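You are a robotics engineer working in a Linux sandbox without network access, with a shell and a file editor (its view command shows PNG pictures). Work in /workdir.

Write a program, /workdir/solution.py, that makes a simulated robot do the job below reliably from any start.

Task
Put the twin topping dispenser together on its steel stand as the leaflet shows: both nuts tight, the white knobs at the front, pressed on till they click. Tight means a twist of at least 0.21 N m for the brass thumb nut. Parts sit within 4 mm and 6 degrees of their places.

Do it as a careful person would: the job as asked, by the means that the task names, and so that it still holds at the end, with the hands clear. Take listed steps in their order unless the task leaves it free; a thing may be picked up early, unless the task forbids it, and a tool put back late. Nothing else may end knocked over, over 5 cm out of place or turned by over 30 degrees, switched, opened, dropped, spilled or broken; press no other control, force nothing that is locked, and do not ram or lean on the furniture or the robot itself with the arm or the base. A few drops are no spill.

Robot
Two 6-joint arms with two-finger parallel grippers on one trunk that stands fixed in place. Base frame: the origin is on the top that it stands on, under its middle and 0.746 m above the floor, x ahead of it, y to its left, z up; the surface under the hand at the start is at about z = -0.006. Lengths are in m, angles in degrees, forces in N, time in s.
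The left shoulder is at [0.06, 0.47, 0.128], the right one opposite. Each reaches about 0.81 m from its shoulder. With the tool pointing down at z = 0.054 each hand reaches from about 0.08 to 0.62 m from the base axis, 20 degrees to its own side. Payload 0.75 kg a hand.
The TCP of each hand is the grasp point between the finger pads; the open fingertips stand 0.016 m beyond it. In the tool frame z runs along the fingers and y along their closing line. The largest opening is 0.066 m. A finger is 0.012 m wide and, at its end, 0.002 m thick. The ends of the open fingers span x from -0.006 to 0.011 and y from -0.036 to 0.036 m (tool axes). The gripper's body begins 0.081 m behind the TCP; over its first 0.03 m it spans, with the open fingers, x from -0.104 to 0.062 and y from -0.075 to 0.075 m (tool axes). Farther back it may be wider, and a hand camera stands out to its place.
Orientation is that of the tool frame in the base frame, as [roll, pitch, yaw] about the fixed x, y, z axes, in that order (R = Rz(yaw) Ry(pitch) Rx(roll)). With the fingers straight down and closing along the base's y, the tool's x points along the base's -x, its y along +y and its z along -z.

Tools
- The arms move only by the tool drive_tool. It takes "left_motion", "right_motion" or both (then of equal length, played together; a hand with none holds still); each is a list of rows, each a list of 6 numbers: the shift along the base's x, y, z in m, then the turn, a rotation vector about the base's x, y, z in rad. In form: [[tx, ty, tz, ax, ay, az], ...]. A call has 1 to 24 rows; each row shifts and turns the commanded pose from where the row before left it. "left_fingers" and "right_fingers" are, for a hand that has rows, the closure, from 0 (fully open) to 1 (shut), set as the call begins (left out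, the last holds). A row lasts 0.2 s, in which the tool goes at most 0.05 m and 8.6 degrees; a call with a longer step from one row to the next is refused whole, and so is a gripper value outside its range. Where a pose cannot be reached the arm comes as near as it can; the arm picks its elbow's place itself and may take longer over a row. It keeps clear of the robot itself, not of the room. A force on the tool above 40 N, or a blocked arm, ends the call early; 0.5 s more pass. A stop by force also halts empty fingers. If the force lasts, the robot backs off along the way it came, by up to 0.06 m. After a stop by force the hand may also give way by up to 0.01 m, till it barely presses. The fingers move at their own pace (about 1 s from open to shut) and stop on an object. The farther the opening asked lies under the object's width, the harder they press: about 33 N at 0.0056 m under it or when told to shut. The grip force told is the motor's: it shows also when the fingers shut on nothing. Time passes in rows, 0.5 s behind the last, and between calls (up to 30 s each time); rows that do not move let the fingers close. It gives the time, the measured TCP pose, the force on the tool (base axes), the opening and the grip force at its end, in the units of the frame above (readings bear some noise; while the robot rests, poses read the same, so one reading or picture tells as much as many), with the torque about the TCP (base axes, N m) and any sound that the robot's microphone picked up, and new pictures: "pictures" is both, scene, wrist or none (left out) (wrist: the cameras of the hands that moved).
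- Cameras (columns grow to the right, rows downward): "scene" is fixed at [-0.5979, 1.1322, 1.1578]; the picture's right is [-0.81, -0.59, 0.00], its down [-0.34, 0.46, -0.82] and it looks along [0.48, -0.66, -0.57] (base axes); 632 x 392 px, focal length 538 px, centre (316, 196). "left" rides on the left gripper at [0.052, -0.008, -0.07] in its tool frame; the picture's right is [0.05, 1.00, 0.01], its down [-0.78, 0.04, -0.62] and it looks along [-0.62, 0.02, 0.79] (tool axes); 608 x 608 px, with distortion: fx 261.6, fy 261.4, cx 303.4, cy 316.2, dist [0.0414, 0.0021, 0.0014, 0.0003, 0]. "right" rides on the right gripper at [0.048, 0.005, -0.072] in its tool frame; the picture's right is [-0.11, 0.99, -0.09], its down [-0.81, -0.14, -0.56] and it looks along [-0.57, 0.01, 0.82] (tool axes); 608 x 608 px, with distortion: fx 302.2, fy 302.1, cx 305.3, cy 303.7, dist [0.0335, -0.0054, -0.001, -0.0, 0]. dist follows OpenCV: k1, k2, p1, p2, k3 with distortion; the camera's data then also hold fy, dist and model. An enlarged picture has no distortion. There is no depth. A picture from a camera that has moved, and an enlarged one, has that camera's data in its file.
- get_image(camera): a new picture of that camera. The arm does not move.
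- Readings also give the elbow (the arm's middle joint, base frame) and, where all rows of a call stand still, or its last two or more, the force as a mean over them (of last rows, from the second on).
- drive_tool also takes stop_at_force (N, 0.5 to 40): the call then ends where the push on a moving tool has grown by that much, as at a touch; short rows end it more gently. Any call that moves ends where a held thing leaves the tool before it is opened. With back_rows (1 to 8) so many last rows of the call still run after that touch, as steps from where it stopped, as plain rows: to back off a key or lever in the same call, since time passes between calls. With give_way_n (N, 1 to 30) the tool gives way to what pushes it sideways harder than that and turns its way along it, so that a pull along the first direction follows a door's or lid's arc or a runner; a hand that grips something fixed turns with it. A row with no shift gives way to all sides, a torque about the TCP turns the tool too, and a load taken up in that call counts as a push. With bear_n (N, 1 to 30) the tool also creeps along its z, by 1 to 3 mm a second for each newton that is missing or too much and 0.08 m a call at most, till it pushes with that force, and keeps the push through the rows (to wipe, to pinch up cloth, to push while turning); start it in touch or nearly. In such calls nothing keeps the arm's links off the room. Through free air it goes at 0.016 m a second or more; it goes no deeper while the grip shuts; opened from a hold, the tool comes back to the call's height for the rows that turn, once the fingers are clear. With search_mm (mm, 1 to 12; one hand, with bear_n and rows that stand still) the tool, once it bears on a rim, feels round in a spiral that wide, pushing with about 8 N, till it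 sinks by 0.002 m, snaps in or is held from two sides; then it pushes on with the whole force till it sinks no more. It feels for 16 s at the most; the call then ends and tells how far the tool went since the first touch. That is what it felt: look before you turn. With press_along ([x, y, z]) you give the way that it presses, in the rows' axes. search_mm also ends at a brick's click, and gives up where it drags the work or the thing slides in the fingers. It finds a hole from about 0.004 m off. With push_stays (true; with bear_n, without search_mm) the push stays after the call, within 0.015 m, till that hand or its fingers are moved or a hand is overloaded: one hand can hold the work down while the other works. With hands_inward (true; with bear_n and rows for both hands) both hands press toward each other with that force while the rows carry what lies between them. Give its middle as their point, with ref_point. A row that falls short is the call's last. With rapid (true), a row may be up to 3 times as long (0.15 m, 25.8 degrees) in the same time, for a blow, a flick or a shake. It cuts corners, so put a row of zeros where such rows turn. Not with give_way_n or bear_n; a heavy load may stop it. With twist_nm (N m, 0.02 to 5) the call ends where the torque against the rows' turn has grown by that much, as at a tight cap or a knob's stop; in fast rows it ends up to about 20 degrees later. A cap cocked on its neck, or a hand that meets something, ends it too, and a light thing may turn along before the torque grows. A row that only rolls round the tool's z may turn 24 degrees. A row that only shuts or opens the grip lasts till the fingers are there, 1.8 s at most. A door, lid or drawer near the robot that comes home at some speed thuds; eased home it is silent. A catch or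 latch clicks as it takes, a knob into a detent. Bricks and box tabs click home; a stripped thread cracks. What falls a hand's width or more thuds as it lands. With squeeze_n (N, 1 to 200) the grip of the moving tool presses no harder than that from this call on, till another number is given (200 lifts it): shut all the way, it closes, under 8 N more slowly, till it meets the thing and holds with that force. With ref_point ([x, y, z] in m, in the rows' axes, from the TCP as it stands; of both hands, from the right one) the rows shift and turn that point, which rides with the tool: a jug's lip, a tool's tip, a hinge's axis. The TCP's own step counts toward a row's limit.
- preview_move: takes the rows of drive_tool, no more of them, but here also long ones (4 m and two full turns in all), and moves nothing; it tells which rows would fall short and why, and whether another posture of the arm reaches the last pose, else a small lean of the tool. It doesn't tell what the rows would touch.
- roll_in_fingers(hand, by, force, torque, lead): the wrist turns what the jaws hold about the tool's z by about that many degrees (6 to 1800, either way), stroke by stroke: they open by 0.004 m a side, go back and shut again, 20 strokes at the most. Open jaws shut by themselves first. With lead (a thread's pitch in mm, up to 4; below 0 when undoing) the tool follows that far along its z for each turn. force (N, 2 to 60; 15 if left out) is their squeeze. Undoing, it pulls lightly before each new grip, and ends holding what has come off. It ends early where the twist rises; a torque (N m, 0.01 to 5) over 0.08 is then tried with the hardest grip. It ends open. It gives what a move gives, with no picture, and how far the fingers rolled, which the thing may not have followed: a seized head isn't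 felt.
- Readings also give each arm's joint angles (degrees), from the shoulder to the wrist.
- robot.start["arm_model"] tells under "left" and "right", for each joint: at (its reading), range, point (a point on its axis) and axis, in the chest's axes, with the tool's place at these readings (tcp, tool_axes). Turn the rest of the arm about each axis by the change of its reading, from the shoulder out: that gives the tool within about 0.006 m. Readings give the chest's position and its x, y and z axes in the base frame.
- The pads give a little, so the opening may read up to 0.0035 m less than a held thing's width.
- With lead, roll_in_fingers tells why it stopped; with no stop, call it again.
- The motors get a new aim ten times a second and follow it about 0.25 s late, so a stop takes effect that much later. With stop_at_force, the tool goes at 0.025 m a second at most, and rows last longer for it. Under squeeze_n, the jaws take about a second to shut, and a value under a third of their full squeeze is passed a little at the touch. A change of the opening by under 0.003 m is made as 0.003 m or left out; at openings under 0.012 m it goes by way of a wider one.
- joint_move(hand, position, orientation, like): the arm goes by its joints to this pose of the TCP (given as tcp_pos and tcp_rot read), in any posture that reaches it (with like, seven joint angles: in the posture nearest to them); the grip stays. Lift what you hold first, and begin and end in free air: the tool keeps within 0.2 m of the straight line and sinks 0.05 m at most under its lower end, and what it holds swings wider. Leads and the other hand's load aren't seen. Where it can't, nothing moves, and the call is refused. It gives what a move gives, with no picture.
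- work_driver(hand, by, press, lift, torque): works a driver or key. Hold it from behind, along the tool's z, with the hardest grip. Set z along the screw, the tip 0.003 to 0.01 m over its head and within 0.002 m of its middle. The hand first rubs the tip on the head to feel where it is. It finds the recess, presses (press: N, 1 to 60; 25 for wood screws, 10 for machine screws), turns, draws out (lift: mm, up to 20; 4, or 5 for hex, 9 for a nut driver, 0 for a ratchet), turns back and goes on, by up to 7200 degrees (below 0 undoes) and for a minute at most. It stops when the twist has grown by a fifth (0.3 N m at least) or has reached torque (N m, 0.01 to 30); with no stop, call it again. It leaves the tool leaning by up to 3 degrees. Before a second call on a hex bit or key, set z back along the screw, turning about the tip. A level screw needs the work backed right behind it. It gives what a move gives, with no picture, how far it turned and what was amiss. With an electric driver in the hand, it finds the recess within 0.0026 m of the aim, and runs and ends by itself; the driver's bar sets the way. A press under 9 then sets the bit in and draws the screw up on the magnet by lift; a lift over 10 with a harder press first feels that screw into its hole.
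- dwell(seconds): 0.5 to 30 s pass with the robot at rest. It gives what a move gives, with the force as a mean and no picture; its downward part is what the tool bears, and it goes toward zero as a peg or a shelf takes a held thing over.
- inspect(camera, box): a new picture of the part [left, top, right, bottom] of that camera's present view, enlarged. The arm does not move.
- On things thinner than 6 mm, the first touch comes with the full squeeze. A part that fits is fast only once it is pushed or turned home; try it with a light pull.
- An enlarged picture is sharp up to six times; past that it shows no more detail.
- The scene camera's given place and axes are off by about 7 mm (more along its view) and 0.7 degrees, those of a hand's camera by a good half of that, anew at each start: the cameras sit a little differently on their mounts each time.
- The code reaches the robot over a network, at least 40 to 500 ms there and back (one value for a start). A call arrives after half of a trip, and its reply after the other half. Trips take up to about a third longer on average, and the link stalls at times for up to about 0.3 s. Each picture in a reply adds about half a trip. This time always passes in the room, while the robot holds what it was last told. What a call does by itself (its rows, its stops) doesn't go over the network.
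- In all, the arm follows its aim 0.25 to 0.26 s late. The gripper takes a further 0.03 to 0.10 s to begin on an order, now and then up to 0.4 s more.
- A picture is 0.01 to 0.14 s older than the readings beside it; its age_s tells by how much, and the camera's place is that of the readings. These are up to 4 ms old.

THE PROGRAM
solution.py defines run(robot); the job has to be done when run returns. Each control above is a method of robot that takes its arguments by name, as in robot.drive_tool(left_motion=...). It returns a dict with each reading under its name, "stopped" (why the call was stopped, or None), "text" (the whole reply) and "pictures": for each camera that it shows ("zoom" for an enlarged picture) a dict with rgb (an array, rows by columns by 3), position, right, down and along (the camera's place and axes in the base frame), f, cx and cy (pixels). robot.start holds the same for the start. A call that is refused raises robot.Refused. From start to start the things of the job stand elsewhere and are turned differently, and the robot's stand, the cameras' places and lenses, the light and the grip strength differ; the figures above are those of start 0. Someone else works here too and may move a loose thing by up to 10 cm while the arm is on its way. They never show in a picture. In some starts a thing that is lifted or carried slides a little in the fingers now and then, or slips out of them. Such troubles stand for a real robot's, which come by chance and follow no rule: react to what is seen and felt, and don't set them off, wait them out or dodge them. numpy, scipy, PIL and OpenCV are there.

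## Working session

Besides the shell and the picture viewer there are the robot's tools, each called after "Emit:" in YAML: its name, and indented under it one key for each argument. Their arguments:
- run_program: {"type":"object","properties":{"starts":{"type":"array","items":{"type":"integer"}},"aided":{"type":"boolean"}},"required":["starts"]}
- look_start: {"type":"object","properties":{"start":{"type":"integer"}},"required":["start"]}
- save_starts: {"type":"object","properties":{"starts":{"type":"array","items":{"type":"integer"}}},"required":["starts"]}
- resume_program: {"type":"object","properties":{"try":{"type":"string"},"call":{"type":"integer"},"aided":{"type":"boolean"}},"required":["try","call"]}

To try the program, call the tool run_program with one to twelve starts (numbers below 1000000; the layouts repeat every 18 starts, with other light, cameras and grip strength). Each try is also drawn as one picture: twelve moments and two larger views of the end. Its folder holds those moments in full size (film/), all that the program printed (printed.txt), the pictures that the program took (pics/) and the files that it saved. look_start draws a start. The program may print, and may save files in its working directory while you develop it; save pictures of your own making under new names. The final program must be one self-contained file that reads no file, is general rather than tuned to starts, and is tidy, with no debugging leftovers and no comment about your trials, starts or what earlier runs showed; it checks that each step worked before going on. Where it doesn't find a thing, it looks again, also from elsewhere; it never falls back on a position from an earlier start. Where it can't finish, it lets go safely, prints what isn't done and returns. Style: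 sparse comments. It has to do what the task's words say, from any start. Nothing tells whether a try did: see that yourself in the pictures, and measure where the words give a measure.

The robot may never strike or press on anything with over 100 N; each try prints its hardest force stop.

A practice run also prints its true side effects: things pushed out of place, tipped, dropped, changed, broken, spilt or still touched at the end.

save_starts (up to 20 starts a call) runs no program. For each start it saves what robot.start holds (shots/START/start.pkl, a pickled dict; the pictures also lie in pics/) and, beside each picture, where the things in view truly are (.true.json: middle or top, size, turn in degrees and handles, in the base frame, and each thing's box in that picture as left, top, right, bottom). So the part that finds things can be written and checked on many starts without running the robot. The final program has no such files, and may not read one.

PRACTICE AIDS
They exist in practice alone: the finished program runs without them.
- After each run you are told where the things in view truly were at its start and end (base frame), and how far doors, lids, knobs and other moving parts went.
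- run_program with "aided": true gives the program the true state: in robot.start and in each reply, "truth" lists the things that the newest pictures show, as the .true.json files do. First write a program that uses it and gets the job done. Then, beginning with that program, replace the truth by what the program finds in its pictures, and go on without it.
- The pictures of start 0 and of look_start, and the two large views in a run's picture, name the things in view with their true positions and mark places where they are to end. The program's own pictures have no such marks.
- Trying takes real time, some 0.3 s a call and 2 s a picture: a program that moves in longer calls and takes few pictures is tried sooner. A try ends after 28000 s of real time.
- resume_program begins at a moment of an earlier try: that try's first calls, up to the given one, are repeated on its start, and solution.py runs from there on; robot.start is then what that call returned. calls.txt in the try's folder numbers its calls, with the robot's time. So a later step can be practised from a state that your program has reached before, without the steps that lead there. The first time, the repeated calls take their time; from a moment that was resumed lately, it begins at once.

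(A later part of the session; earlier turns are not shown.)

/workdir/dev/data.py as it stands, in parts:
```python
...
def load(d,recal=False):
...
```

```bash
cd /workdir && cat src/65_plan.py src/70_job.py
```

```text
# ---------------------------------------------------------------- choosing grips and viewpoints

# where the pads meet a part, the angle of the closing line to its y, its width there, how far
# from the fingertips it lies, and how much less that grip is liked
HOLDS = {"dish": [((0, 0, 15), 90, 56, 8, 0), ((27, 0, 14), 90, 2, 7, 1), ((-27, 0, 14), 90, 2, 7, 1)],
         "bridge": [((0, 0, 4), 90, 56, 9, 0)],
         "nut": [((0, 0, 10), across, 30, 7, 0) for across in range(0, 180, 20)],
         "chute": [((0, 0, 38), 90, 46, 10, 0), ((0, 0, 40), 0, 56, 12, 0.5)],
         "wheel": [((-1, 0, 19), 0, 24.3, 9, 0)],
         "hopper": [((x, 0, 106), 0, 56, 12, abs(x) / 80) for x in (0, -24, 24)],
         "knob": [((-1, 0, 0), 0, 34.4, 8, 0)],
         "lid": [((0, 0, 21.5), 0, 12, 6.5, 0), ((0, 0, 21.5), 90, 37, 6.5, 0.3)]}
HALF_TURN = [np.eye(4), turn(z=np.pi)]


class Grip:
    """A pose of the tool in a part's frame."""

    def __init__(self, shape, pose, width, cost):
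        self.pose, self.width, self.cost = pose, width, cost
        points = apply(inv(pose), shape.points)
        self.depth = FINGERTIP - points[np.abs(points[:, 0]) < 0.025, 2].min()

    def opening(self, play):
        return min(self.width + play, OPENING)

    def backed(self, gap):
        """The pose drawn back till the fingertips are this far from the part."""
        return self.pose @ shift(z=-self.depth - gap)


@functools.lru_cache(maxsize=None)
def grips_of(kind, scale):
    shape, grips = shape_of(kind, scale), []
    for (point, across, width, depth, cost), flip, lean in itertools.product(HOLDS[kind], (0, 180), range(-70, 71, 10)):
        pose = (shift(*np.multiply(point, MM * scale)) @ turn(z=(across + flip) * DEG) @ turn(y=-lean * DEG) @ DOWN
                @ shift(0 if kind == "nut" else -2 * MM, 0, depth * scale * MM - FINGERTIP))
        hand = hand_bodies(pose, (width * scale + 4) * MM)
        if all(gap_between(piece, (shape, np.eye(4)), MM) > 0.8 * MM for piece in hand):
            grips.append(Grip(shape, pose, width * MM * scale, cost + (lean / 60) ** 2))
    return grips


def same_poses(kind):
    """The turns of a part that make no difference in its seat."""
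    if kind in ("wheel", "knob"):
        return [turn(x=angle * DEG) for angle in range(-75, 76, 15)]
    return [turn(z=angle * DEG) for angle in range(0, 360, 20)] if kind == "nut" else HALF_TURN


def lazy_shortest(lengths, extra):
    """The shortest way from node 0 to node 1 and its length. What a leg costs extra is asked only when it matters."""
    asked = set()
    while True:
        total, before = dijkstra(lengths, indices=0, return_predecessors=True)
        if total[1] == np.inf:
            return [], np.inf
        way = [1]
        while way[0]:
            way.insert(0, before[way[0]])
        fresh = [leg for leg in zip(way, way[1:]) if leg not in asked]
        if not fresh:
            return way, total[1]
        for leg in fresh:
            asked.add(leg)
            lengths[leg] += extra(*leg)
            if lengths[leg] == np.inf:
                break


def free_spots(rig, body, count=12):
    """Places on the table with room for a body, spread apart."""
    grid = level_grid(rig.table + 0.008, 0.02, (0.08, 0.52), (-0.48, 0.49)).reshape(-1, 3)
    room = np.full(len(grid), 0.07)
    for shape, pose in rig.fixtures + [(b.shape, b.placed) for b in rig.bodies if b is not body]:
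        corners = apply(pose, shape.corners)
        sides = ConvexHull(corners[:, :2]).equations
        room = np.minimum(room, (grid[:, :2] @ sides[:, :2].T + sides[:, 2]).max(1) - norm(body.shape.high[:2]))
    chosen = []
    while len(chosen) < count and room.max() > 0.005:
        chosen.append(grid[np.argmax(room - 0.01 * norm(grid - [0.27, 0, 0]))])
        room[norm(grid - chosen[-1]) < 0.11] = 0
    return [spot[:2] for spot in chosen]


def interim_poses(rig, body):
    """Where a body can be put down to be taken anew."""
    height = rig.table + HEIGHTS.get(body.kind, 0) * MM * rig.scale
    return [shift(*spot, height) @ turn(z=angle * DEG) for spot in free_spots(rig, body) for angle in range(0, 360, 30)]


def crowding(rig, arm, body, tools, width):
    """How tight the room is for a hand that works on a body in these poses; infinite if there is none."""
    skip, cost = (body, rig.other(arm)), 0
    for q in map(arm.readings, tools):
        fingers = rig.clearance(arm, q, width, skip, pieces=slice(2), enough=3 * MM)
        rest = rig.clearance(arm, q, width, skip, pieces=slice(2, 4), enough=20 * MM)
        if fingers < 0.8 * MM or rest < 5 * MM:
            return np.inf
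        cost = max(cost, 2 - fingers / (3 * MM) - rest / (20 * MM))
    return cost


Transfer = collections.namedtuple("Transfer", "arm grip pose")


def transfers(rig, body, seats, approach):
    """The cheapest chain of transfers that brings a body to one of the seats, and its cost."""
    grips = grips_of(body.kind, rig.scale)
    hands = list(itertools.product(rig.arms, grips))
    poses = np.array([body.pose] * 2 + seats + interim_poses(rig, body))
    count, seated = len(poses), slice(2, 2 + len(seats))
    near = shift(z=0.05) @ poses
    near[seated] = approach @ poses[seated]
    held, backed = np.array([(g.pose, g.backed(0.03)) for g in grips]).transpose(1, 0, 2, 3)
    tools = np.array([poses[:, None] @ held, near[:, None] @ held, poses[:, None] @ backed])
    costs = np.concatenate([arm.strain(tools).max(0) + [1 + g.cost / 2 for g in grips] for arm in rig.arms], 1)
    if body.kind == "nut":
        costs[seated, [g.pose[2, 2] > -0.999 for _, g in hands]] = np.inf
    # nodes: the body's pose, the end, the other poses, then each arm with each grip
    lengths = np.zeros((count + len(hands),) * 2)
    lengths[:count, count:] = np.where(costs < np.inf, costs, 0)
    lengths[count:, 2:count] = lengths[2:count, count:].T
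    lengths[seated] = np.arange(len(lengths)) == 1

    @functools.lru_cache(maxsize=None)
    def extra(pose, hand):
        if pose == 1:
            return 0
        arm, grip = hands[hand - count]
        width = grip.opening(7 * MM if 0 < pose < seated.stop else 12 * MM)
        return crowding(rig, arm, body, poses[pose] @ [grip.pose, grip.backed(0.02)], width)

    way, cost = lazy_shortest(csr_matrix(lengths), lambda *leg: extra(*sorted(leg)))
    return [Transfer(*hands[hand - count], poses[pose]) for hand, pose in zip(way[1:-1:2], way[2::2])], cost


def backing_pose(rig, arm, wheel):
    """A pose that puts an arm's shut fingertips behind the rear end of a wheel's shaft, and its cost."""
    rear = shift(*apply(wheel.placed, (wheel.shape.high[0], 0, 0))) @ turn(z=heading(wheel.placed))
    tips = np.array(rectangle((-3, 6.3), 2, 16)) * MM
    poses, costs = [], []
    for swing, pitch, roll in itertools.product(range(0, 61, 10), range(-10, 51, 10), range(0, 360, 30)):
        pose = turn(z=arm.out * swing * DEG) @ turn(y=(90 - pitch) * DEG) @ DOWN @ turn(z=roll * DEG)
        corners = apply(pose, tips)
        poses.append(rear @ shift(*-corners[corners[:, 0] < corners[:, 0].min() + MM].mean(0)) @ pose)
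        costs.append(1 + pose[0, 2])
    costs, best = costs + arm.strain(np.array(poses)), (None, np.inf)
    for i in np.argsort(costs):
        if costs[i] < best[1]:
            cost = costs[i] + crowding(rig, arm, wheel, [shift(*rear[:3, 0] * gap) @ poses[i] for gap in (3 * MM, 25 * MM)], 0)
            best = min(best, (poses[i], cost), key=lambda option: option[1])
    return best


def aimed(arm, eye, point):
    """The tool's pose that puts its camera at the eye, with the point in view clear of the fingers."""
    frames = []
    for sight, up in ((unit(point - eye), [0, 0, 1]), (unit(np.array([-0.2, 0, 1])), [-1, 0, 0])):
        side = unit(np.cross(up, sight))
        frames.append(np.c_[side, np.cross(sight, side), sight])
    tool = shift(*eye)
    tool[:3, :3] = frames[0] @ frames[1].T
    return tool @ shift(*-arm.mount[:3, 3])


def viewpoints(rig, arm, bodies, spots, radius, count=2):
    """Joint angles from which an arm's camera sees most of these bodies around the spots, from differing sides."""
    middle, other, options = np.mean(spots, 0), rig.other(arm), []
    blockers = [(b.shape, b.placed) for b in rig.bodies] + robot_bodies(other, other.q, other.width)
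    groups = []
    for body, spot in itertools.product(bodies, spots):
        points = apply(body.placed, body.shape.points)
        points = points[norm(points - spot) < radius]
        groups += [points[::len(points) // 70 + 1]] * bool(len(points))
    for bearing, rise in itertools.product(np.arange(30, 200, 15) * DEG * arm.out, np.array([12, 25, 40, 55]) * DEG):
        sight = direction(bearing, rise)
        for distance in (0.22, 0.27, 0.33):
            tool = aimed(arm, middle + distance * sight, middle)
            if arm.strain(tool) < np.inf and tool[2, 3] > 0.16 and rig.clearance(arm, arm.readings(tool), enough=0.04) > 0.035:
                seen = [np.mean(~hidden(middle + distance * sight, points, blockers)) + 0.02 for points in groups]
                options.append((np.exp(np.mean(np.log(seen))) / np.sqrt(distance), sight, arm.readings(tool)))
                break
    chosen = []
    while options and len(chosen) < count:
        chosen.append(max(options, key=lambda o: o[0] * np.prod([norm(np.cross(o[1], c[1])) for c in chosen])))
    return [q for _, _, q in chosen[::-1]]
# ---------------------------------------------------------------- the job

# hand poses of the first look round: x, y to the arm's own side, z, then inward turn, pitch and roll in degrees
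SURVEY = [(0.31, 0.48, 0.22, -10, -25, 10), (0.39, 0.44, 0.2, 40, 5, 0), (0.32, 0.41, 0.28, 90, -25, -10),
          (0.23, 0.38, 0.28, 130, -25, -5), (0.4, 0.18, 0.28, 140, -20, -15), (0.34, 0.11, 0.2, 75, 25, 0),
          (0.33, 0.29, 0.28, 50, -15, -20), (0.25, 0.15, 0.2, 30, 0, 10), (0.39, 0.14, 0.28, -50, -20, 15),
          (0.17, 0.21, 0.28, -10, -15, 5), (0.19, 0.2, 0.28, 20, -20, 10)]
# what each part sits on, its place in that one's frame and how deep it goes in, in mm
SEATS = {"dish": ("stand", (0, 0, 13.5), 4),
         "bridge": ("stand", (0, 0, POST_TOP), STUD_TOP - POST_TOP),
         "nut": ("stand", (0, POST_Y, STUD_TOP), 0),
         "chute": ("bridge", (0, WINDOW_Y, -16), 24),
         "wheel": ("chute", (0, 0, 52.5), 22),
         "hopper": ("chute", (0, 0, 44), 10),
         "knob": ("wheel", (-46, 0, 0), 13),
         "lid": ("hopper", (0, 0, 117), 8)}
IN_HAND = np.repeat([3 * MM, 3 * DEG], 3)
SEATED = np.array([0.4 * MM, 0.4 * MM, 0.2 * MM, 0.1 * DEG, 0.1 * DEG, 0.4 * DEG])
STANDING = np.array([MM, MM, 0.05 * MM, 0.01 * DEG, 0.01 * DEG, 0.5 * DEG])


class Job(Rig):
    def __init__(self, robot):
        super().__init__(robot)
        self.lenses, self.built = {}, {}

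    def survey(self):
        for arm in sorted(self.arms, key=lambda a: -abs(a.tool[1, 3])):
            self.park(arm)
        views = []
        for pose in SURVEY:
            self.drive({arm: [arm.posture(*pose)] for arm in self.arms}, opening=OPENING)
            views += [self.view(arm) for arm in self.arms]
        self.lenses = {view.arm: view for view in views}
        self.table, agreeing = calibrate(views, self.arms)
        colours = top_colours(views, self.table)
        self.scale = rough_scale(("stand", "bridge"), self.table, colours, views)
        for kind, count in COUNTS.items():
            scale = rough_scale((kind,), self.table, colours, views) if kind == "leaflet" else self.scale
            self.bodies += find(kind, count, scale, self.table, colours, views, self.bodies, self.fixtures)
            for _ in range(4 * (kind == "bridge")):
                self.scale = round(self.scale * growth(self.bodies, views, self.bodies), 4)
                for body in self.bodies:
                    body.shape = shape_of(body.kind, self.scale)
                    fit({body: LYING}, best_views(body, views, self.bodies, 9), self.bodies, 1.5 * MM, 0.5 * MM)
        self.built["stand", 0] = self.bodies[0]
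        log(self.scale, self.table, agreeing, [(b.kind, round(b.agreement, 2)) for b in self.bodies])

    def look_around(self, point):
        """Views of the table around a point, from several sides."""
        views = []
        for arm in sorted(self.arms, key=lambda a: norm(a.shoulder - point)):
            options = []
            for bearing, rise in itertools.product(np.arange(0, 360, 30) * DEG, (45 * DEG, 60 * DEG, 75 * DEG)):
                sight = direction(bearing, rise)
                tool = aimed(arm, point + 0.36 * sight, point)
                if arm.strain(tool) < np.inf and self.clearance(arm, arm.readings(tool), skip=[self.other(arm)]) >= 0.03:
                    options.append((sight, arm.readings(tool)))
            chosen = []
            for _ in range(min(len(options), 4 - len(views))):
                chosen.append(max(options, key=lambda o: o[0][2] * np.prod([norm(o[0] - c[0]) for c in chosen])))
                self.park(self.other(arm))
                self.travel(arm, chosen[-1][1], opening=OPENING)
                views.append(self.view(arm))
        return views

    def find_again(self, body):
        point = np.r_[body.placed[:2, 3], self.table]
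        self.bodies.remove(body)
        views = self.look_around(point)
        found = find(body.kind, 1, self.scale, self.table, top_colours(views, self.table), views, self.bodies, self.fixtures)
        log("again", len(views), [(b.pose[:3, 3], b.agreement) for b in found])
        self.bodies += found
        show("again", views, found)

    def loose(self, kind):
        return [b for b in self.bodies if b.kind == kind and b not in self.built.values()]

    def support(self, kind, side):
        below = SEATS[kind][0]
        return self.built[below, 0 if below in ("stand", "bridge") else side]

    def seat(self, kind, side):
        place = np.array(SEATS[kind][1]) * [1, side, 1]
        return self.support(kind, side).placed @ shift(*place * MM * self.scale)

    def way_out(self, kind):
        """The direction in which a part leaves its seat."""
        return -self.built["stand", 0].pose[:3, 0] if kind == "knob" else UP

    def plan(self, body, side):
        seats = [self.seat(body.kind, side) @ T for T in same_poses(body.kind)]
        return transfers(self, body, seats, shift(*self.way_out(body.kind) * (SEATS[body.kind][2] * MM * self.scale + 0.022)))

    def pick(self, body, arm, grip):
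        self.park(self.other(arm))
        self.travel(arm, arm.readings(body.pose @ grip.backed(0.03)), opening=OPENING)
        views = [self.view(arm)]
        before = body.pose
        fit({body: LYING}, views, self.bodies)
        log("look", between(before, body.pose), agreement(body, views, self.bodies))
        show("look", views, [body])
        if agreement(body, views, self.bodies) < 0.3:
            raise Lost(body, "has been moved")
        tips = np.array([[0, -0.03, FINGERTIP], [0, 0.03, FINGERTIP]])
        above = body.pose @ grip.backed(0.006)
        self.move(arm, above, opening=grip.opening(12 * MM))
        self.settle(arm, above, np.array([1, 1, 2]) * MM, tips)
        self.move(arm, body.pose @ grip.pose, 0.25)
        self.settle(arm, body.pose @ grip.pose, 1.2 * MM, tips, 2)
        self.set_fingers(arm, 0)
        log("width", arm.width, grip.width, between(body.pose @ grip.pose, arm.tool))
        if abs(arm.width - grip.width) > 4 * MM:
            self.set_fingers(arm, grip.opening(12 * MM))
            self.move(arm, above)
            raise Lost(body, "was not gripped")
        body.pose, body.holder, arm.held = inv(arm.tool) @ body.pose, arm, body
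        self.move(arm, shift(z=0.05) @ arm.tool, 0.3)

    def release(self, body, arm, grip):
        body.pose, body.holder, arm.held = body.placed, None, None
        self.set_fingers(arm, grip.opening(7 * MM))
        self.move(arm, arm.tool @ shift(z=-grip.depth - 0.025))

    def put_down(self, body, arm, grip, pose):
        self.travel(arm, arm.readings(shift(z=0.04) @ pose @ grip.pose))
        fit({body: IN_HAND}, [self.view(arm)], self.bodies, 4 * MM, 0.5 * MM)
        self.move(arm, shift(z=8 * MM) @ pose @ inv(body.pose), 0.2)
        self.move(arm, shift(z=-MM) @ pose @ inv(body.pose), 0.08, touching=True)
        self.release(body, arm, grip)
        body.pose = shift(*(body.pose - pose)[:2, 3]) @ pose

    def measure(self, arm, support, spots, radius, stations):
        body, watcher, views = arm.held, self.other(arm), []
        for q in stations:
            if np.abs(q - watcher.q).max() > 3 * DEG:
                self.travel(watcher, q, opening=OPENING)
            views += [self.close_view(watcher, self.lenses[watcher], spot, radius) for spot in spots]
        views.append(self.view(arm))
        before = body.placed, support.placed
        fit({body: IN_HAND}, views, self.bodies, 4 * MM, MM)
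        spreads = {b: SEATED if b.holder else STANDING for b in self.built.values()}
        fit({**spreads, body: IN_HAND}, views, self.bodies, 1.5 * MM, 0.25 * MM, steady=False)
        log("measure", between(before[0], body.placed), between(before[1], support.placed), [round(agreement(b, [v], self.bodies), 2) for b in (body, support) for v in views])
        show("measure", views, [body, support])

    def lower_in(self, body, side, arm, grip, pose):
        kind, support = body.kind, self.support(body.kind, side)
        entry = SEATS[kind][2] * MM * self.scale
        seat = inv(support.placed) @ pose
        self.travel(arm, arm.readings(shift(z=entry + 0.022) @ pose @ inv(body.pose)))
        self.move(arm, shift(z=entry + 0.012) @ pose @ inv(body.pose))
        ends = {"dish": (-0.07, 0.07), "bridge": (-0.11, 0.11)}.get(kind, (0,))
        spots = apply(support.placed @ seat, [(0, y, 0) for y in ends]) + UP * entry
        stations = viewpoints(self, self.other(arm), [body, support], spots, 0.065)
        corners = np.array(rectangle(*np.minimum(body.shape.high[:2], [0.025, 0.125]), 0))
        for attempt in range(9):
            self.measure(arm, support, spots, 0.07, stations[-1:] if attempt else stations)
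            heights = (apply(body.placed, corners) - apply(support.placed @ seat, corners))[:, 2]
            log("at", between(support.placed @ seat, body.placed), heights.min() / MM, heights.max() / MM, arm.force)
            goal = support.placed @ seat @ inv(body.pose)
            if heights.max() < 1.3 * MM:
                return
            if heights.max() < entry - 1.5 * MM:
                self.move(arm, shift(z=-2 * MM) @ goal, 0.1, touching=True)
                self.wiggle(arm, body.placed[:3, 3], MM)
                continue
            if attempt:
                self.move(arm, shift(z=entry + 10 * MM) @ goal, 0.15, touching=True)
            for z in (6, 3):
                self.move(arm, shift(z=entry + z * MM) @ goal, 0.1)
            self.trim(arm, shift(z=entry) @ goal, body.pose[:3, 3], norm(corners[0, :2]))
            self.dip(arm, between(goal, arm.tool)[2] - entry + 4.5 * MM)
            log("dip", between(support.placed @ seat, body.placed), arm.force, self.reply["stopped"])
            if kind == "nut":
                self.measure(arm, support, spots, 0.04, stations[-1:])
                log("at", between(support.placed @ seat, body.placed))
                return
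            self.wiggle(arm, body.placed[:3, 3], 1.8 * MM)
            log("wig", between(support.placed @ seat, body.placed), arm.force, self.reply["stopped"])
        raise Failed(f"a {kind} does not go into its seat")

    def install(self, kind, side):
        for attempt in range(7):
            body = sorted(self.loose(kind), key=lambda b: -side * b.pose[1, 3])[0]
            chain, cost = self.plan(body, side)
            arm, grip, pose = chain[0]
            log("==", kind, side, arm.side, len(chain), cost, "lean", np.arccos(-grip.pose[2, 2]) / DEG, grip.width, (arm.readings(pose @ grip.pose) / DEG).round().tolist())
            try:
                self.pick(body, arm, grip)
                if len(chain) > 1:
                    self.put_down(body, arm, grip, pose)
                    continue
                self.lower_in(body, side, arm, grip, pose)
                if kind == "nut":
                    self.screw_on(body, side, arm)
                self.release(body, arm, grip)
                support = self.support(kind, side)
                if kind != "wheel":
                    body.pose = self.seat(kind, side)
                body.hand_to(support)
                self.built[kind, side] = body
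                views = [self.close_view(self.other(arm), self.lenses[self.other(arm)], body.placed[:3, 3], 0.07), self.view(arm)]
                fit({**{b: SEATED if b.holder else STANDING for b in self.built.values()}, body: IN_HAND}, views, self.bodies, 2 * MM, 0.25 * MM, steady=False)
                log("seated", between(np.eye(4), inv(self.seat(kind, side)) @ body.placed), agreement(body, views, self.bodies))
                show("seated", views, [body, support])
                checkpoint()
                return
            except Lost as lost:
                log("LOST", lost)
                self.find_again(lost.body)


def run(robot):
    job = Job(robot)
    job.survey()
```

```bash
cd /workdir && cat dev/x_dev.py dev/x_a.py dev/offline.py dev/t_plan.py dev/ed.py; echo ------; n=$(grep -n "^def begin" runs/019_start2/solution.py | cut -d: -f1); tail -n +$((n+18)) runs/019_start2/solution.py; echo -----;  n=$(grep -n "^def begin" runs/016_start2/solution.py | cut -d: -f1); tail -n +$((n+18)) runs/016_start2/solution.py
```

```text
import pickle,time,os,sys,traceback
np.set_printoptions(suppress=True,linewidth=200,precision=2,legacy='1.25')
class Tap:
    def __init__(s,robot,n=0): s.r=robot; s.start=robot.start; s.Refused=robot.Refused; s.n=n; s.log=[]
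    def __getattr__(s,name):
        def f(**k):
            s.n+=1; r=getattr(s.r,name)(**k); s.log.append((name,dict(k),r))
            x=' | '.join(l for l in r['text'].split('\n') if l and not l.startswith(('left_','right_','left joints','right joints','chest','time','stops so far')))
            if x and name not in('get_image','inspect'): log('  >',name,x[:400])
            return r
        return f
def fmt(x):
    if isinstance(x,np.ndarray) and x.shape==(6,): return '['+' '.join(f'{v:.1f}' for v in x[:3]/MM)+' | '+' '.join(f'{v:.1f}' for v in x[3:]/DEG)+']'
    if isinstance(x,np.ndarray) and x.shape==(3,): return '['+' '.join(f'{v:.1f}' for v in (x/MM if abs(x).max()<.7 else x))+']'
    if isinstance(x,float): return f'{x:.3g}'
    return str(x)
def log(*a): print(TAP.n,*map(fmt,a),flush=True)
def show(tag,views,bodies,size=450):
    ims=[]
    for v in views:
        im=(255*(v.rgb[...,::-1]/255.)**.7).astype(np.uint8); P=[Outline(v,b,JOB.bodies,gap=3).pixels for b in bodies]; im=np.ascontiguousarray(im)
        for j,px in enumerate(P):
            for p in px: cv2.circle(im,tuple((p*16).astype(int)),6,(0,255,255) if j else (255,0,255),-1,cv2.LINE_AA,4)
        ims.append(cv2.resize(im[::-1,::-1],(608,608)))
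    cv2.imwrite(f'v{TAP.n:03d}_{tag}.jpg',np.hstack(ims),[1,92])
    dump(f'v{TAP.n:03d}_{tag}.pkl',views,bodies)
def state(j):
    return dict(n=TAP.n,table=j.table,scale=j.scale,arms=[(a.errors,(a.lags,a.rising,a.aim),a.bracket) for a in j.arms],reply={k:v for k,v in j.reply.items() if k!='pictures'},
      bodies=[(b.kind,round(b.shape.high[1]/shape_of(b.kind,1.).high[1],4),b.pose if isinstance(b.holder,Arm) else b.placed,isinstance(b.holder,Arm) and b.holder.side) for b in j.bodies],built={k:j.bodies.index(b) for k,b in j.built.items()})
def dump(f,views,bodies): pickle.dump((state(JOB),[v.raw for v in views],[JOB.bodies.index(b) for b in bodies if b in JOB.bodies]),open(f,'wb'))
def restore(j,s):
    j.table,j.scale=s['table'],s['scale']; A={a.side:a for a in j.arms}; j.reply=s['reply']; j.bodies=[]
    for a,(e,l,b) in zip(j.arms,s['arms']): a.bracket=b; a.set_errors(e); a.lags,a.rising,a.aim=l[:3]; a.read(j.reply)
    for k,sc,p,h in s['bodies']:
        b=Body(k,shape_of(k,sc),p); j.bodies.append(b)
        if h: b.holder=A[h]; A[h].held=b
    j.built={k:j.bodies[i] for k,i in s['built'].items()}
    for k,b in j.built.items():
        if k[0]!='stand': b.hand_to(j.support(*k))
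    j.lenses={a:View(j.robot.start['pictures'][a.side],a,j.arms,j.robot.start) for a in j.arms}
_vi=View.__init__
def _vinit(s,p,arm,arms,reply): _vi(s,p,arm,arms,reply); s.raw=(p,arm.side,{k:v for k,v in reply.items() if k!='pictures'})
View.__init__=_vinit
def checkpoint(): pickle.dump(state(JOB),open(f'c{TAP.n}.pkl','wb')); log('checkpoint',round(time.time()-T0),'s')
def begin(robot,resume=None):
    global TAP,JOB,T0
    T0=time.time(); TAP=Tap(robot)
    if robot.start.get('time',0)>1:
        d,n=resume; TAP.start=pickle.load(open(f'/workdir/runs/{d}/start.pkl','rb')); TAP.n=n
    pickle.dump(TAP.start,open('start.pkl','wb')); JOB=Job(TAP)
    if TAP.n:
        restore(JOB,pickle.load(open(f'/workdir/runs/{d}/c{n}.pkl','rb')))
    return JOB
def save_survey():
    L=[]
    for name,k,r in TAP.log:
        if name=='drive_tool': last=r
        if name=='get_image': L.append((k['camera'],r['pictures'][k['camera']],last))
    pickle.dump((TAP.start,L),open('log.pkl','wb'))
def run(robot):
    job=begin(robot,('018_start2',544)); side=-1; arm,back=job.arms; body=arm.held; wheel=job.support('knob',side)
    u=job.bodies[0].pose[:3,0]
    job.move(arm,shift(*u*.007)@arm.tool,.06,touching=True)
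    T=arm.tool; A0=arm.inverse(arm.aim); P=body.placed[:3,3]; a=arm
    J=a.jacobian(a.q+a.offsets,P); trim=np.zeros(6); hist=[A0]
    for F in np.arange(1,11,1):
        aims=A0+J[:3].T@(u*F)/STIFFNESS+np.linalg.solve(J,trim); hist.append(aims)
        s=job.play({a:a.rows_to(aims,2)+[STILL]*2})
        e=np.r_[apply(a.tool@inv(T),P)-P,between(T,a.tool)[3:]]
        log(F,e,list(a.force),(-a.jacobian(a.q,a.forward(a.q)[:3,3]).T@np.r_[a.force,job.reply[a.side+'_ft_torque']]).round(1).tolist())
        if F in(3,7): show('p',[job.close_view(back,job.lenses[back],P,.09)],[wheel])
        if s or e[0]>.022: break
        e[:3]-=u*(e[:3]@u); dead=np.repeat([.7*MM,.5*DEG],3); trim-=.7*(e-np.clip(e,-dead,dead))
    show('p',[job.close_view(back,job.lenses[back],P,.09)],[wheel])
    if not s: job.play({a:sum((a.rows_to(h,1) for h in hist[::-1]),[])})
    log(between(T,arm.tool))
    show('p',[job.close_view(back,job.lenses[back],P,.09)],[wheel])
import sys; sys.path.insert(0,'/workdir/dev')
from data import *; import core
exec(open('/workdir/dev/x_dev.py').read(),core.__dict__); from core import *
def job_of(d):
    rig,V=load(d); st=pickle.load(open(f'/workdir/runs/{d}/log.pkl','rb'))[0]; core.TAP=NS(n=0); j=core.JOB=Job(NS(start=st)); j.table=rig.table
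    for a,b in zip(j.arms,rig.arms): a.set_errors(b.errors); a.q=a.posture(*PARKED)
    j.scale,F=pickle.load(open(f'/workdir/runs/{d}/found.pkl','rb')); j.bodies=[Body(k,shape_of(k,j.scale),p) for k,p in F]; j.built['stand',0]=j.bodies[0]
    return j
def shot(d,n):
    d='/workdir/runs/'+d; s,raw,ids=pickle.load(open(glob.glob(f'{d}/v{n:03d}*.pkl')[0],'rb')); core.TAP=NS(n=0); j=core.JOB=Job(NS(start=pickle.load(open(d+'/start.pkl','rb')))); restore(j,s); A={a.side:a for a in j.arms}
    return j,[View(p,A[h],j.arms,r) for p,h,r in raw],[j.bodies[i] for i in ids]
import sys; sys.path.insert(0,'/workdir/dev')
from offline import *
core.SEATS['knob']=('wheel',0,20)
for d in sys.argv[1:]:
    j=job_of(d) if '@' not in d else shot(d.split('@')[0],int(d.split('@')[1]))[0]; print(d)
    for kind in ('dish','bridge','nut','chute','wheel','hopper','knob','lid'):
        sides=(0,) if kind in('dish','bridge') else (1,-1)
        L=sorted(j.loose(kind),key=lambda b:-b.pose[1,3]); out=''
        for side,b in zip(sides,L):
            t0=time.time(); seat=j.seat(kind,side); ap=shift(z=.03)
            if kind=='knob': seat=seat@shift(-.039*j.scale); ap=shift(*-seat[:3,0]*.035)
            T,c=transfers(j,b,[seat@S for S in same_poses(kind)],ap)
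            out+=f' | {side:2d} {c-3:.1f} '+','.join(f'{t.arm.side[0]}{np.arccos(-t.grip.pose[2,2])/DEG:.0f}/{np.arccos(-(t.pose@t.grip.pose)[2,2])/DEG:.0f}' for t in T)+f' {time.time()-t0:.1f}s'
            b.pose=seat; j.built[kind,side]=b
        print('  ',kind,out)
def sub(f,*pairs):
    f='/workdir/'+f; s=open(f).read()
    for a,b in zip(pairs[::2],pairs[1::2]):
        assert s.count(a)>=1,('missing',f,a)
        s=s.replace(a,b)
    open(f,'w').write(s)
------
    job=begin(robot,('018_start2',544)); side=-1; arm,back=job.arms; body=arm.held; wheel=job.support('knob',side)
    u=job.bodies[0].pose[:3,0]
    job.move(arm,shift(*u*.007)@arm.tool,.06,touching=True)
    pose,c=backing_pose(job,back,wheel); log(c,pose[:3,2],(back.readings(pose)/DEG).round().tolist())
    job.travel(back,back.readings(shift(*u*.025)@pose),opening=0)
    job.move(back,shift(*u*.005)@pose,.15); log(job.settle(back,shift(*u*.005)@pose,MM))
    job.move(back,pose,.06,touching=True); checkpoint()
    show('back',[job.view(a) for a in job.arms],[wheel])
    T={a:a.tool for a in job.arms}; A0={a:a.inverse(a.aim) for a in job.arms}; P={arm:body.placed[:3,3],back:apply(wheel.placed,(.026,0,0))}
    J={a:a.jacobian(a.q+a.offsets,P[a]) for a in job.arms}; trim={a:np.zeros(6) for a in job.arms}; hist=[A0]; Q0={a:a.q for a in job.arms}
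    for F in np.arange(1.5,28,1.5):
        aims={a:A0[a]+J[a][:3].T@(u*F*(1 if a is arm else -1))/STIFFNESS+np.linalg.solve(J[a],trim[a]) for a in job.arms}; hist.append(aims)
        s=job.play({a:a.rows_to(aims[a],3)+[STILL] for a in job.arms})
        E={a:np.r_[apply(a.tool@inv(T[a]),P[a])-P[a],between(T[a],a.tool)[3:]] for a in job.arms}
        log(F,*[x for a in job.arms for x in (E[a],list(a.force),(-a.jacobian(a.q,a.forward(a.q)[:3,3]).T@np.r_[a.force,job.reply[a.side+'_ft_torque']]).round(1).tolist())])
        if s or 'click' in job.reply['text'] or norm(E[back][:3])>.012: break
        for a in job.arms:
            e=E[a].copy()
            if a is arm: e[:3]+=u*((E[back][:3]-e[:3])@u)
            dead=np.repeat([.7*MM,.5*DEG],3); trim[a]-=.7*(e-np.clip(e,-dead,dead))
    print(job.reply['text'][-300:],list(job.reply))
    show('press',[job.view(a) for a in job.arms],[wheel])
    if not s: job.play({a:sum((a.rows_to(h[a],1) for h in hist[::-1]),[]) for a in job.arms})
    log(between(T[arm],arm.tool),between(T[back],back.tool))
    show('after',[job.view(a) for a in job.arms],[wheel])
-----
    def rep(t):
        r=job.reply; log(t,between(job.seat('nut',side),arm.tool)[:3],(arm.q/DEG).round(1).tolist(),arm.width,r['time'],r[arm.side+'_ft_torque'],list(arm.force),r[arm.side+'_grasp_force'])
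    rep('0')
    w=job.other(arm)
    for i in range(11):
        s=job.spin(arm,158*DEG-arm.q[5],15*DEG,0,twist_nm=.12,squeeze_n=11); rep('fwd')
        if s: break
        job.spin(arm,-158*DEG-arm.q[5],22*DEG,.045); rep('back')
        if i in(2,): job.dip(arm,.003)
        if i in (0,3): show('nut',[job.close_view(w,job.lenses[w],job.seat('nut',side)[:3,3],.04)],[job.bodies[0]])
    show('nut',[job.close_view(w,job.lenses[w],job.seat('nut',side)[:3,3],.04)],[job.bodies[0]])
    if arm.width<.02: return
    job.spin(arm,-60*DEG-arm.q[5],22*DEG,.045); rep('back')
    checkpoint()
    job.spin(arm,60*DEG,2*DEG,0,twist_nm=.15,squeeze_n=200); rep('slow')
    for i in range(6):
        job.spin(arm,1.5*DEG,1*DEG,0); rep('step')
        if abs(job.reply[arm.side+'_ft_torque'][2])>.42: break
def run(robot):
    job=begin(robot,('015_start2',240)); arm=job.arms[1]
    screw_on(job,arm.held,-1,arm)
```

```bash
cd /workdir && ls runs && cat runs/019_start2/printed.txt | cut -c1-330 | head -50; ls runs/019_start2 runs/018_start2; n=$(grep -n "^def run" runs/018_start2/solution.py | tail -1 | cut -d: -f1); tail -n +$((n)) runs/018_start2/solution.py
```

```text
002_start0
003_start0
004_start0
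005_start0
006_start0
006_start1
007_start0
008_start0
009_start0
009_start1
009_start2
009_start3
009_start4
009_start5
010_start2
011_start2
012_start2
013_start2
014_start2
015_start2
016_start2
017_start2
018_start2
019_start2
020_start2
545 0.74 [-663.3 665.6 -342.0] [36.0, 38.0, 77.0, 66.0, 88.0, 2.0]
553 [0.3 0.0 0.1]
554 checkpoint 30 s
557 1.5 [5.3 1.9 -0.1 | -0.0 -0.0 0.5] [-0.8, -8.7, -2.0] [2.0, -1.2, 1.3, -0.3, 1.6, 0.0] [-1.2 -0.2 0.2 | 0.3 -0.1 -0.2] [5.9, 3.2, -2.9] [1.8, -1.3, 0.8, 0.0, 1.7, 0.0]
558 3 [5.2 2.1 -0.4 | 0.3 -0.1 0.3] [-3.0, -4.2, -2.8] [2.5, -1.5, 0.0, 0.1, 1.2, -0.0] [-1.4 -0.6 0.4 | 0.3 -0.1 -0.0] [6.3, 2.0, -2.7] [2.3, -1.2, 0.7, 0.1, 1.6, -0.0]
559 4.5 [5.5 2.4 -0.1 | 0.5 -0.3 0.4] [-5.1, -0.6, -2.2] [3.0, -1.1, -0.6, 0.4, 1.0, -0.1] [-0.9 -0.7 1.4 | 0.3 -0.0 0.2] [10.5, 2.4, -3.2] [4.0, -1.4, 1.3, 0.1, 2.3, 0.0]
560 6 [8.6 3.2 0.8 | 0.4 -0.5 0.8] [-7.5, -8.3, -1.8] [5.6, -1.0, 1.3, 0.0, 2.4, 0.0] [-1.1 -2.0 1.9 | 0.1 0.3 0.2] [10.2, 1.1, -3.9] [4.3, -1.7, 1.0, 0.3, 2.3, 0.0]
561 7.5 [8.7 3.2 0.7 | 0.5 -0.6 0.6] [-10.4, -5.6, -1.0] [6.6, -0.6, 0.8, 0.3, 2.2, 0.0] [-1.1 -2.0 4.5 | 0.7 0.2 0.6] [10.7, -1.1, -0.4] [5.0, -0.1, 1.6, 0.1, 1.8, 0.0]
562 9 [8.7 3.1 0.7 | 0.6 -0.6 0.7] [-13.3, -4.0, -2.1] [7.5, -1.2, -0.0, 0.7, 1.9, -0.0] [-1.0 -1.9 4.4 | 0.6 0.2 0.6] [13.4, -1.2, -0.4] [5.9, -0.3, 1.9, -0.1, 1.7, -0.0]
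563 10.5 [8.8 3.0 0.7 | 0.6 -0.6 0.7] [-17.3, -1.0, -2.6] [9.1, -1.4, -0.9, 1.1, 1.9, -0.0] [-1.0 -1.7 4.5 | 0.8 0.0 0.6] [15.8, -2.0, 1.1] [7.2, 0.5, 2.6, -0.2, 2.1, -0.0]
564   > drive_tool stops so far: 1 | stopped in row 3 (left hand): the arm was blocked; the commanded pose is now the measured one
564 12 [8.9 3.6 0.9 | 0.7 -0.5 0.7] [0.7, 3.5, -0.5] [-0.9, -0.2, -0.9, 0.3, -0.4, 0.0] [-0.8 -2.2 5.2 | 0.9 0.1 0.6] [-2.8, -2.9, -0.2] [-0.5, -0.1, -0.8, 0.4, -0.8, 0.0]
140.0, -200.0]
right joints allow a turn about the tool's z of: [170.0, -170.0]
chest position: [-0.0001, -0.0, 0.1279]
chest axes: [[1.0, 0.0001, 0.0], [-0.0001, 1.0, 0.0], [0.0, 0.0, 1.0]]
stops so far: 1
stopped in row 3 (left hand): the arm was blocked; the commanded pose is now the measured one ['stopped', 'text', 'time', 'left_tcp_pos', 'left_tcp_rot', 'left_force', 'left_ft_torque', 'left_gripper_width', 'left_grasp_force', 'left_joint angles', 'left_elbow', 'right_tcp_pos', 'right_tcp_rot', 'right_force', 'right_ft_torque',
566 [8.9 3.5 0.9 | 0.7 -0.5 0.7] [-0.7 -2.1 5.0 | 0.9 0.1 0.6]
runs/018_start2:
c544.pkl
calls.txt
film
film.png
pics
printed.txt
solution.py
start.pkl
v524_look.jpg
v524_look.pkl
v540_measure.jpg
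v540_measure.pkl
v547_measure.jpg
v547_measure.pkl
v550_measure.jpg
v550_measure.pkl
v553_measure.jpg
v553_measure.pkl
v556_measure.jpg
v556_measure.pkl
v559_measure.jpg
v559_measure.pkl
v562_measure.jpg
v562_measure.pkl
v565_measure.jpg
v565_measure.pkl
v568_measure.jpg
v568_measure.pkl

runs/019_start2:
c554.pkl
calls.txt
film
film.png
pics
printed.txt
solution.py
start.pkl
v556_back.jpg
v556_back.pkl
v566_press.jpg
v566_press.pkl
v568_after.jpg
v568_after.pkl
def run(robot):
    job=begin(robot,('017_start2',520)); side=-1
    body=sorted(job.loose('knob'),key=lambda b:b.pose[1,3])[0]
    chain,cost=job.plan(body,side); arm,grip,pose=chain[0]; support=job.support('knob',side)
    log(len(chain),cost,arm.side,np.arccos(-grip.pose[2,2])/DEG,(pose@grip.pose)[:3,2],(arm.readings(pose@grip.pose)/DEG).round().tolist())
    job.pick(body,arm,grip); seat=inv(support.placed)@pose
    at=lambda x: support.placed@seat@shift((39+x)*MM*job.scale)@inv(body.pose)
    job.travel(arm,arm.readings(at(-85))); job.move(arm,at(-70))
    spots=[apply(support.placed,(-.045,0,0))]
    st=viewpoints(job,job.other(arm),[body,support],spots,.04)
    job.measure(arm,support,spots,.07,st)
    job.move(arm,at(-62),.1); log(job.settle(arm,at(-62),.8*MM)); checkpoint()
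    for x in (-56,-52,-48,-44,-40,-36,-32,-28):
        job.move(arm,at(x),.06,touching=True)
        job.measure(arm,support,spots,.07,st[-1:])
        log('x',x,between(np.eye(4),inv(support.placed@seat@shift(39*MM*job.scale))@body.placed),list(arm.force),'stand',between(np.eye(4),job.bodies[0].pose),'wheel',support.pose[:3,3])
```

View /workdir/start0/pics/000_scene.png

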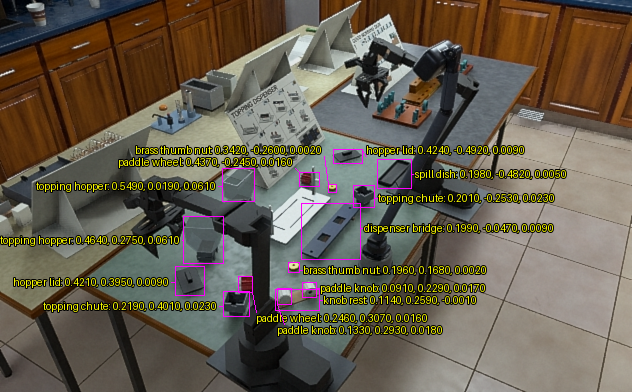

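View /workdir/runs/019_start2/film.png

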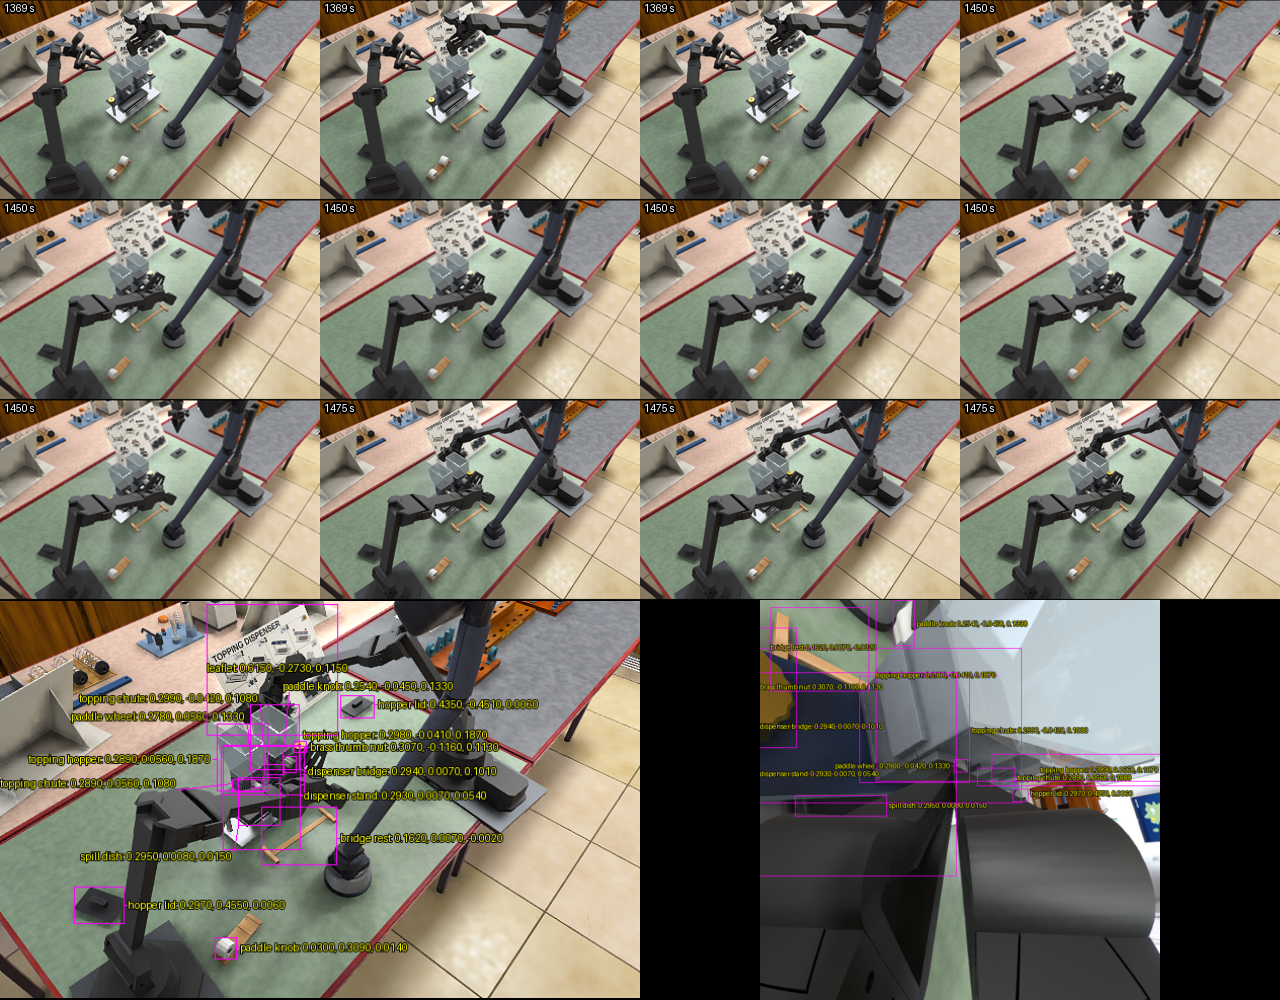

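```bash
cd /workdir && cat runs/019_start2/calls.txt | tail -22 | cut -c1-400; python3 - <<'E'
import pickle
s=pickle.load(open('/workdir/runs/019_start2/start.pkl','rb'))
print(list(s)); print(s['text'])
E
```

```text
547 1452.8 s drive_tool
548 1454.7 s drive_tool
549 1455.8 s drive_tool
550 1456.8 s drive_tool
551 1457.9 s drive_tool
552 1459.0 s drive_tool
553 1460.1 s drive_tool
554 1461.4 s drive_tool
555 1461.8 s get_image
556 1462.1 s get_image
557 1463.8 s drive_tool
558 1465.2 s drive_tool
559 1466.7 s drive_tool
560 1468.2 s drive_tool
561 1469.7 s drive_tool
562 1471.2 s drive_tool
563 1472.7 s drive_tool
564 1474.0 s drive_tool
565 1474.2 s get_image
566 1474.5 s get_image
567 1474.8 s get_image
568 1475.1 s get_image
['stopped', 'text', 'time', 'left_tcp_pos', 'left_tcp_rot', 'left_force', 'left_ft_torque', 'left_gripper_width', 'left_grasp_force', 'left_joint angles', 'left_elbow', 'right_tcp_pos', 'right_tcp_rot', 'right_force', 'right_ft_torque', 'right_gripper_width', 'right_grasp_force', 'right_joint angles', 'right_elbow', 'chest position', 'chest axes', 'pictures', 'arm_model']
time: 0.0
left_tcp_pos: [0.3949, 0.4708, 0.2028]
left_tcp_rot: [-179.9, -0.9, 180.0]
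left_force: [0.6, 0.2, 0.5]
left_ft_torque: [0.01, 0.0, 0.02]
left_gripper_width: 0.066
left_grasp_force: 0.1
left_joint angles: [-0.2, -3.8, 0.0, 99.4, 0.1, 85.4, -0.2]
left_elbow: [0.0999, 0.4702, 0.431]
right_tcp_pos: [0.2889, -0.3498, 0.3239]
right_tcp_rot: [-179.6, -0.6, -179.9]
right_force: [1.4, 0.1, 0.3]
right_ft_torque: [-0.03, -0.01, 0.03]
right_gripper_width: 0.066
right_grasp_force: 0.1
right_joint angles: [27.7, -15.9, 0.0, 88.3, -0.1, 108.3, 27.6]
right_elbow: [0.0381, -0.4819, 0.4328]
chest position: [-0.0001, -0.0001, 0.1279]
chest axes: [[1.0, -0.0001, 0.0], [0.0001, 1.0, 0.0], [0.0, 0.0, 1.0]]
```

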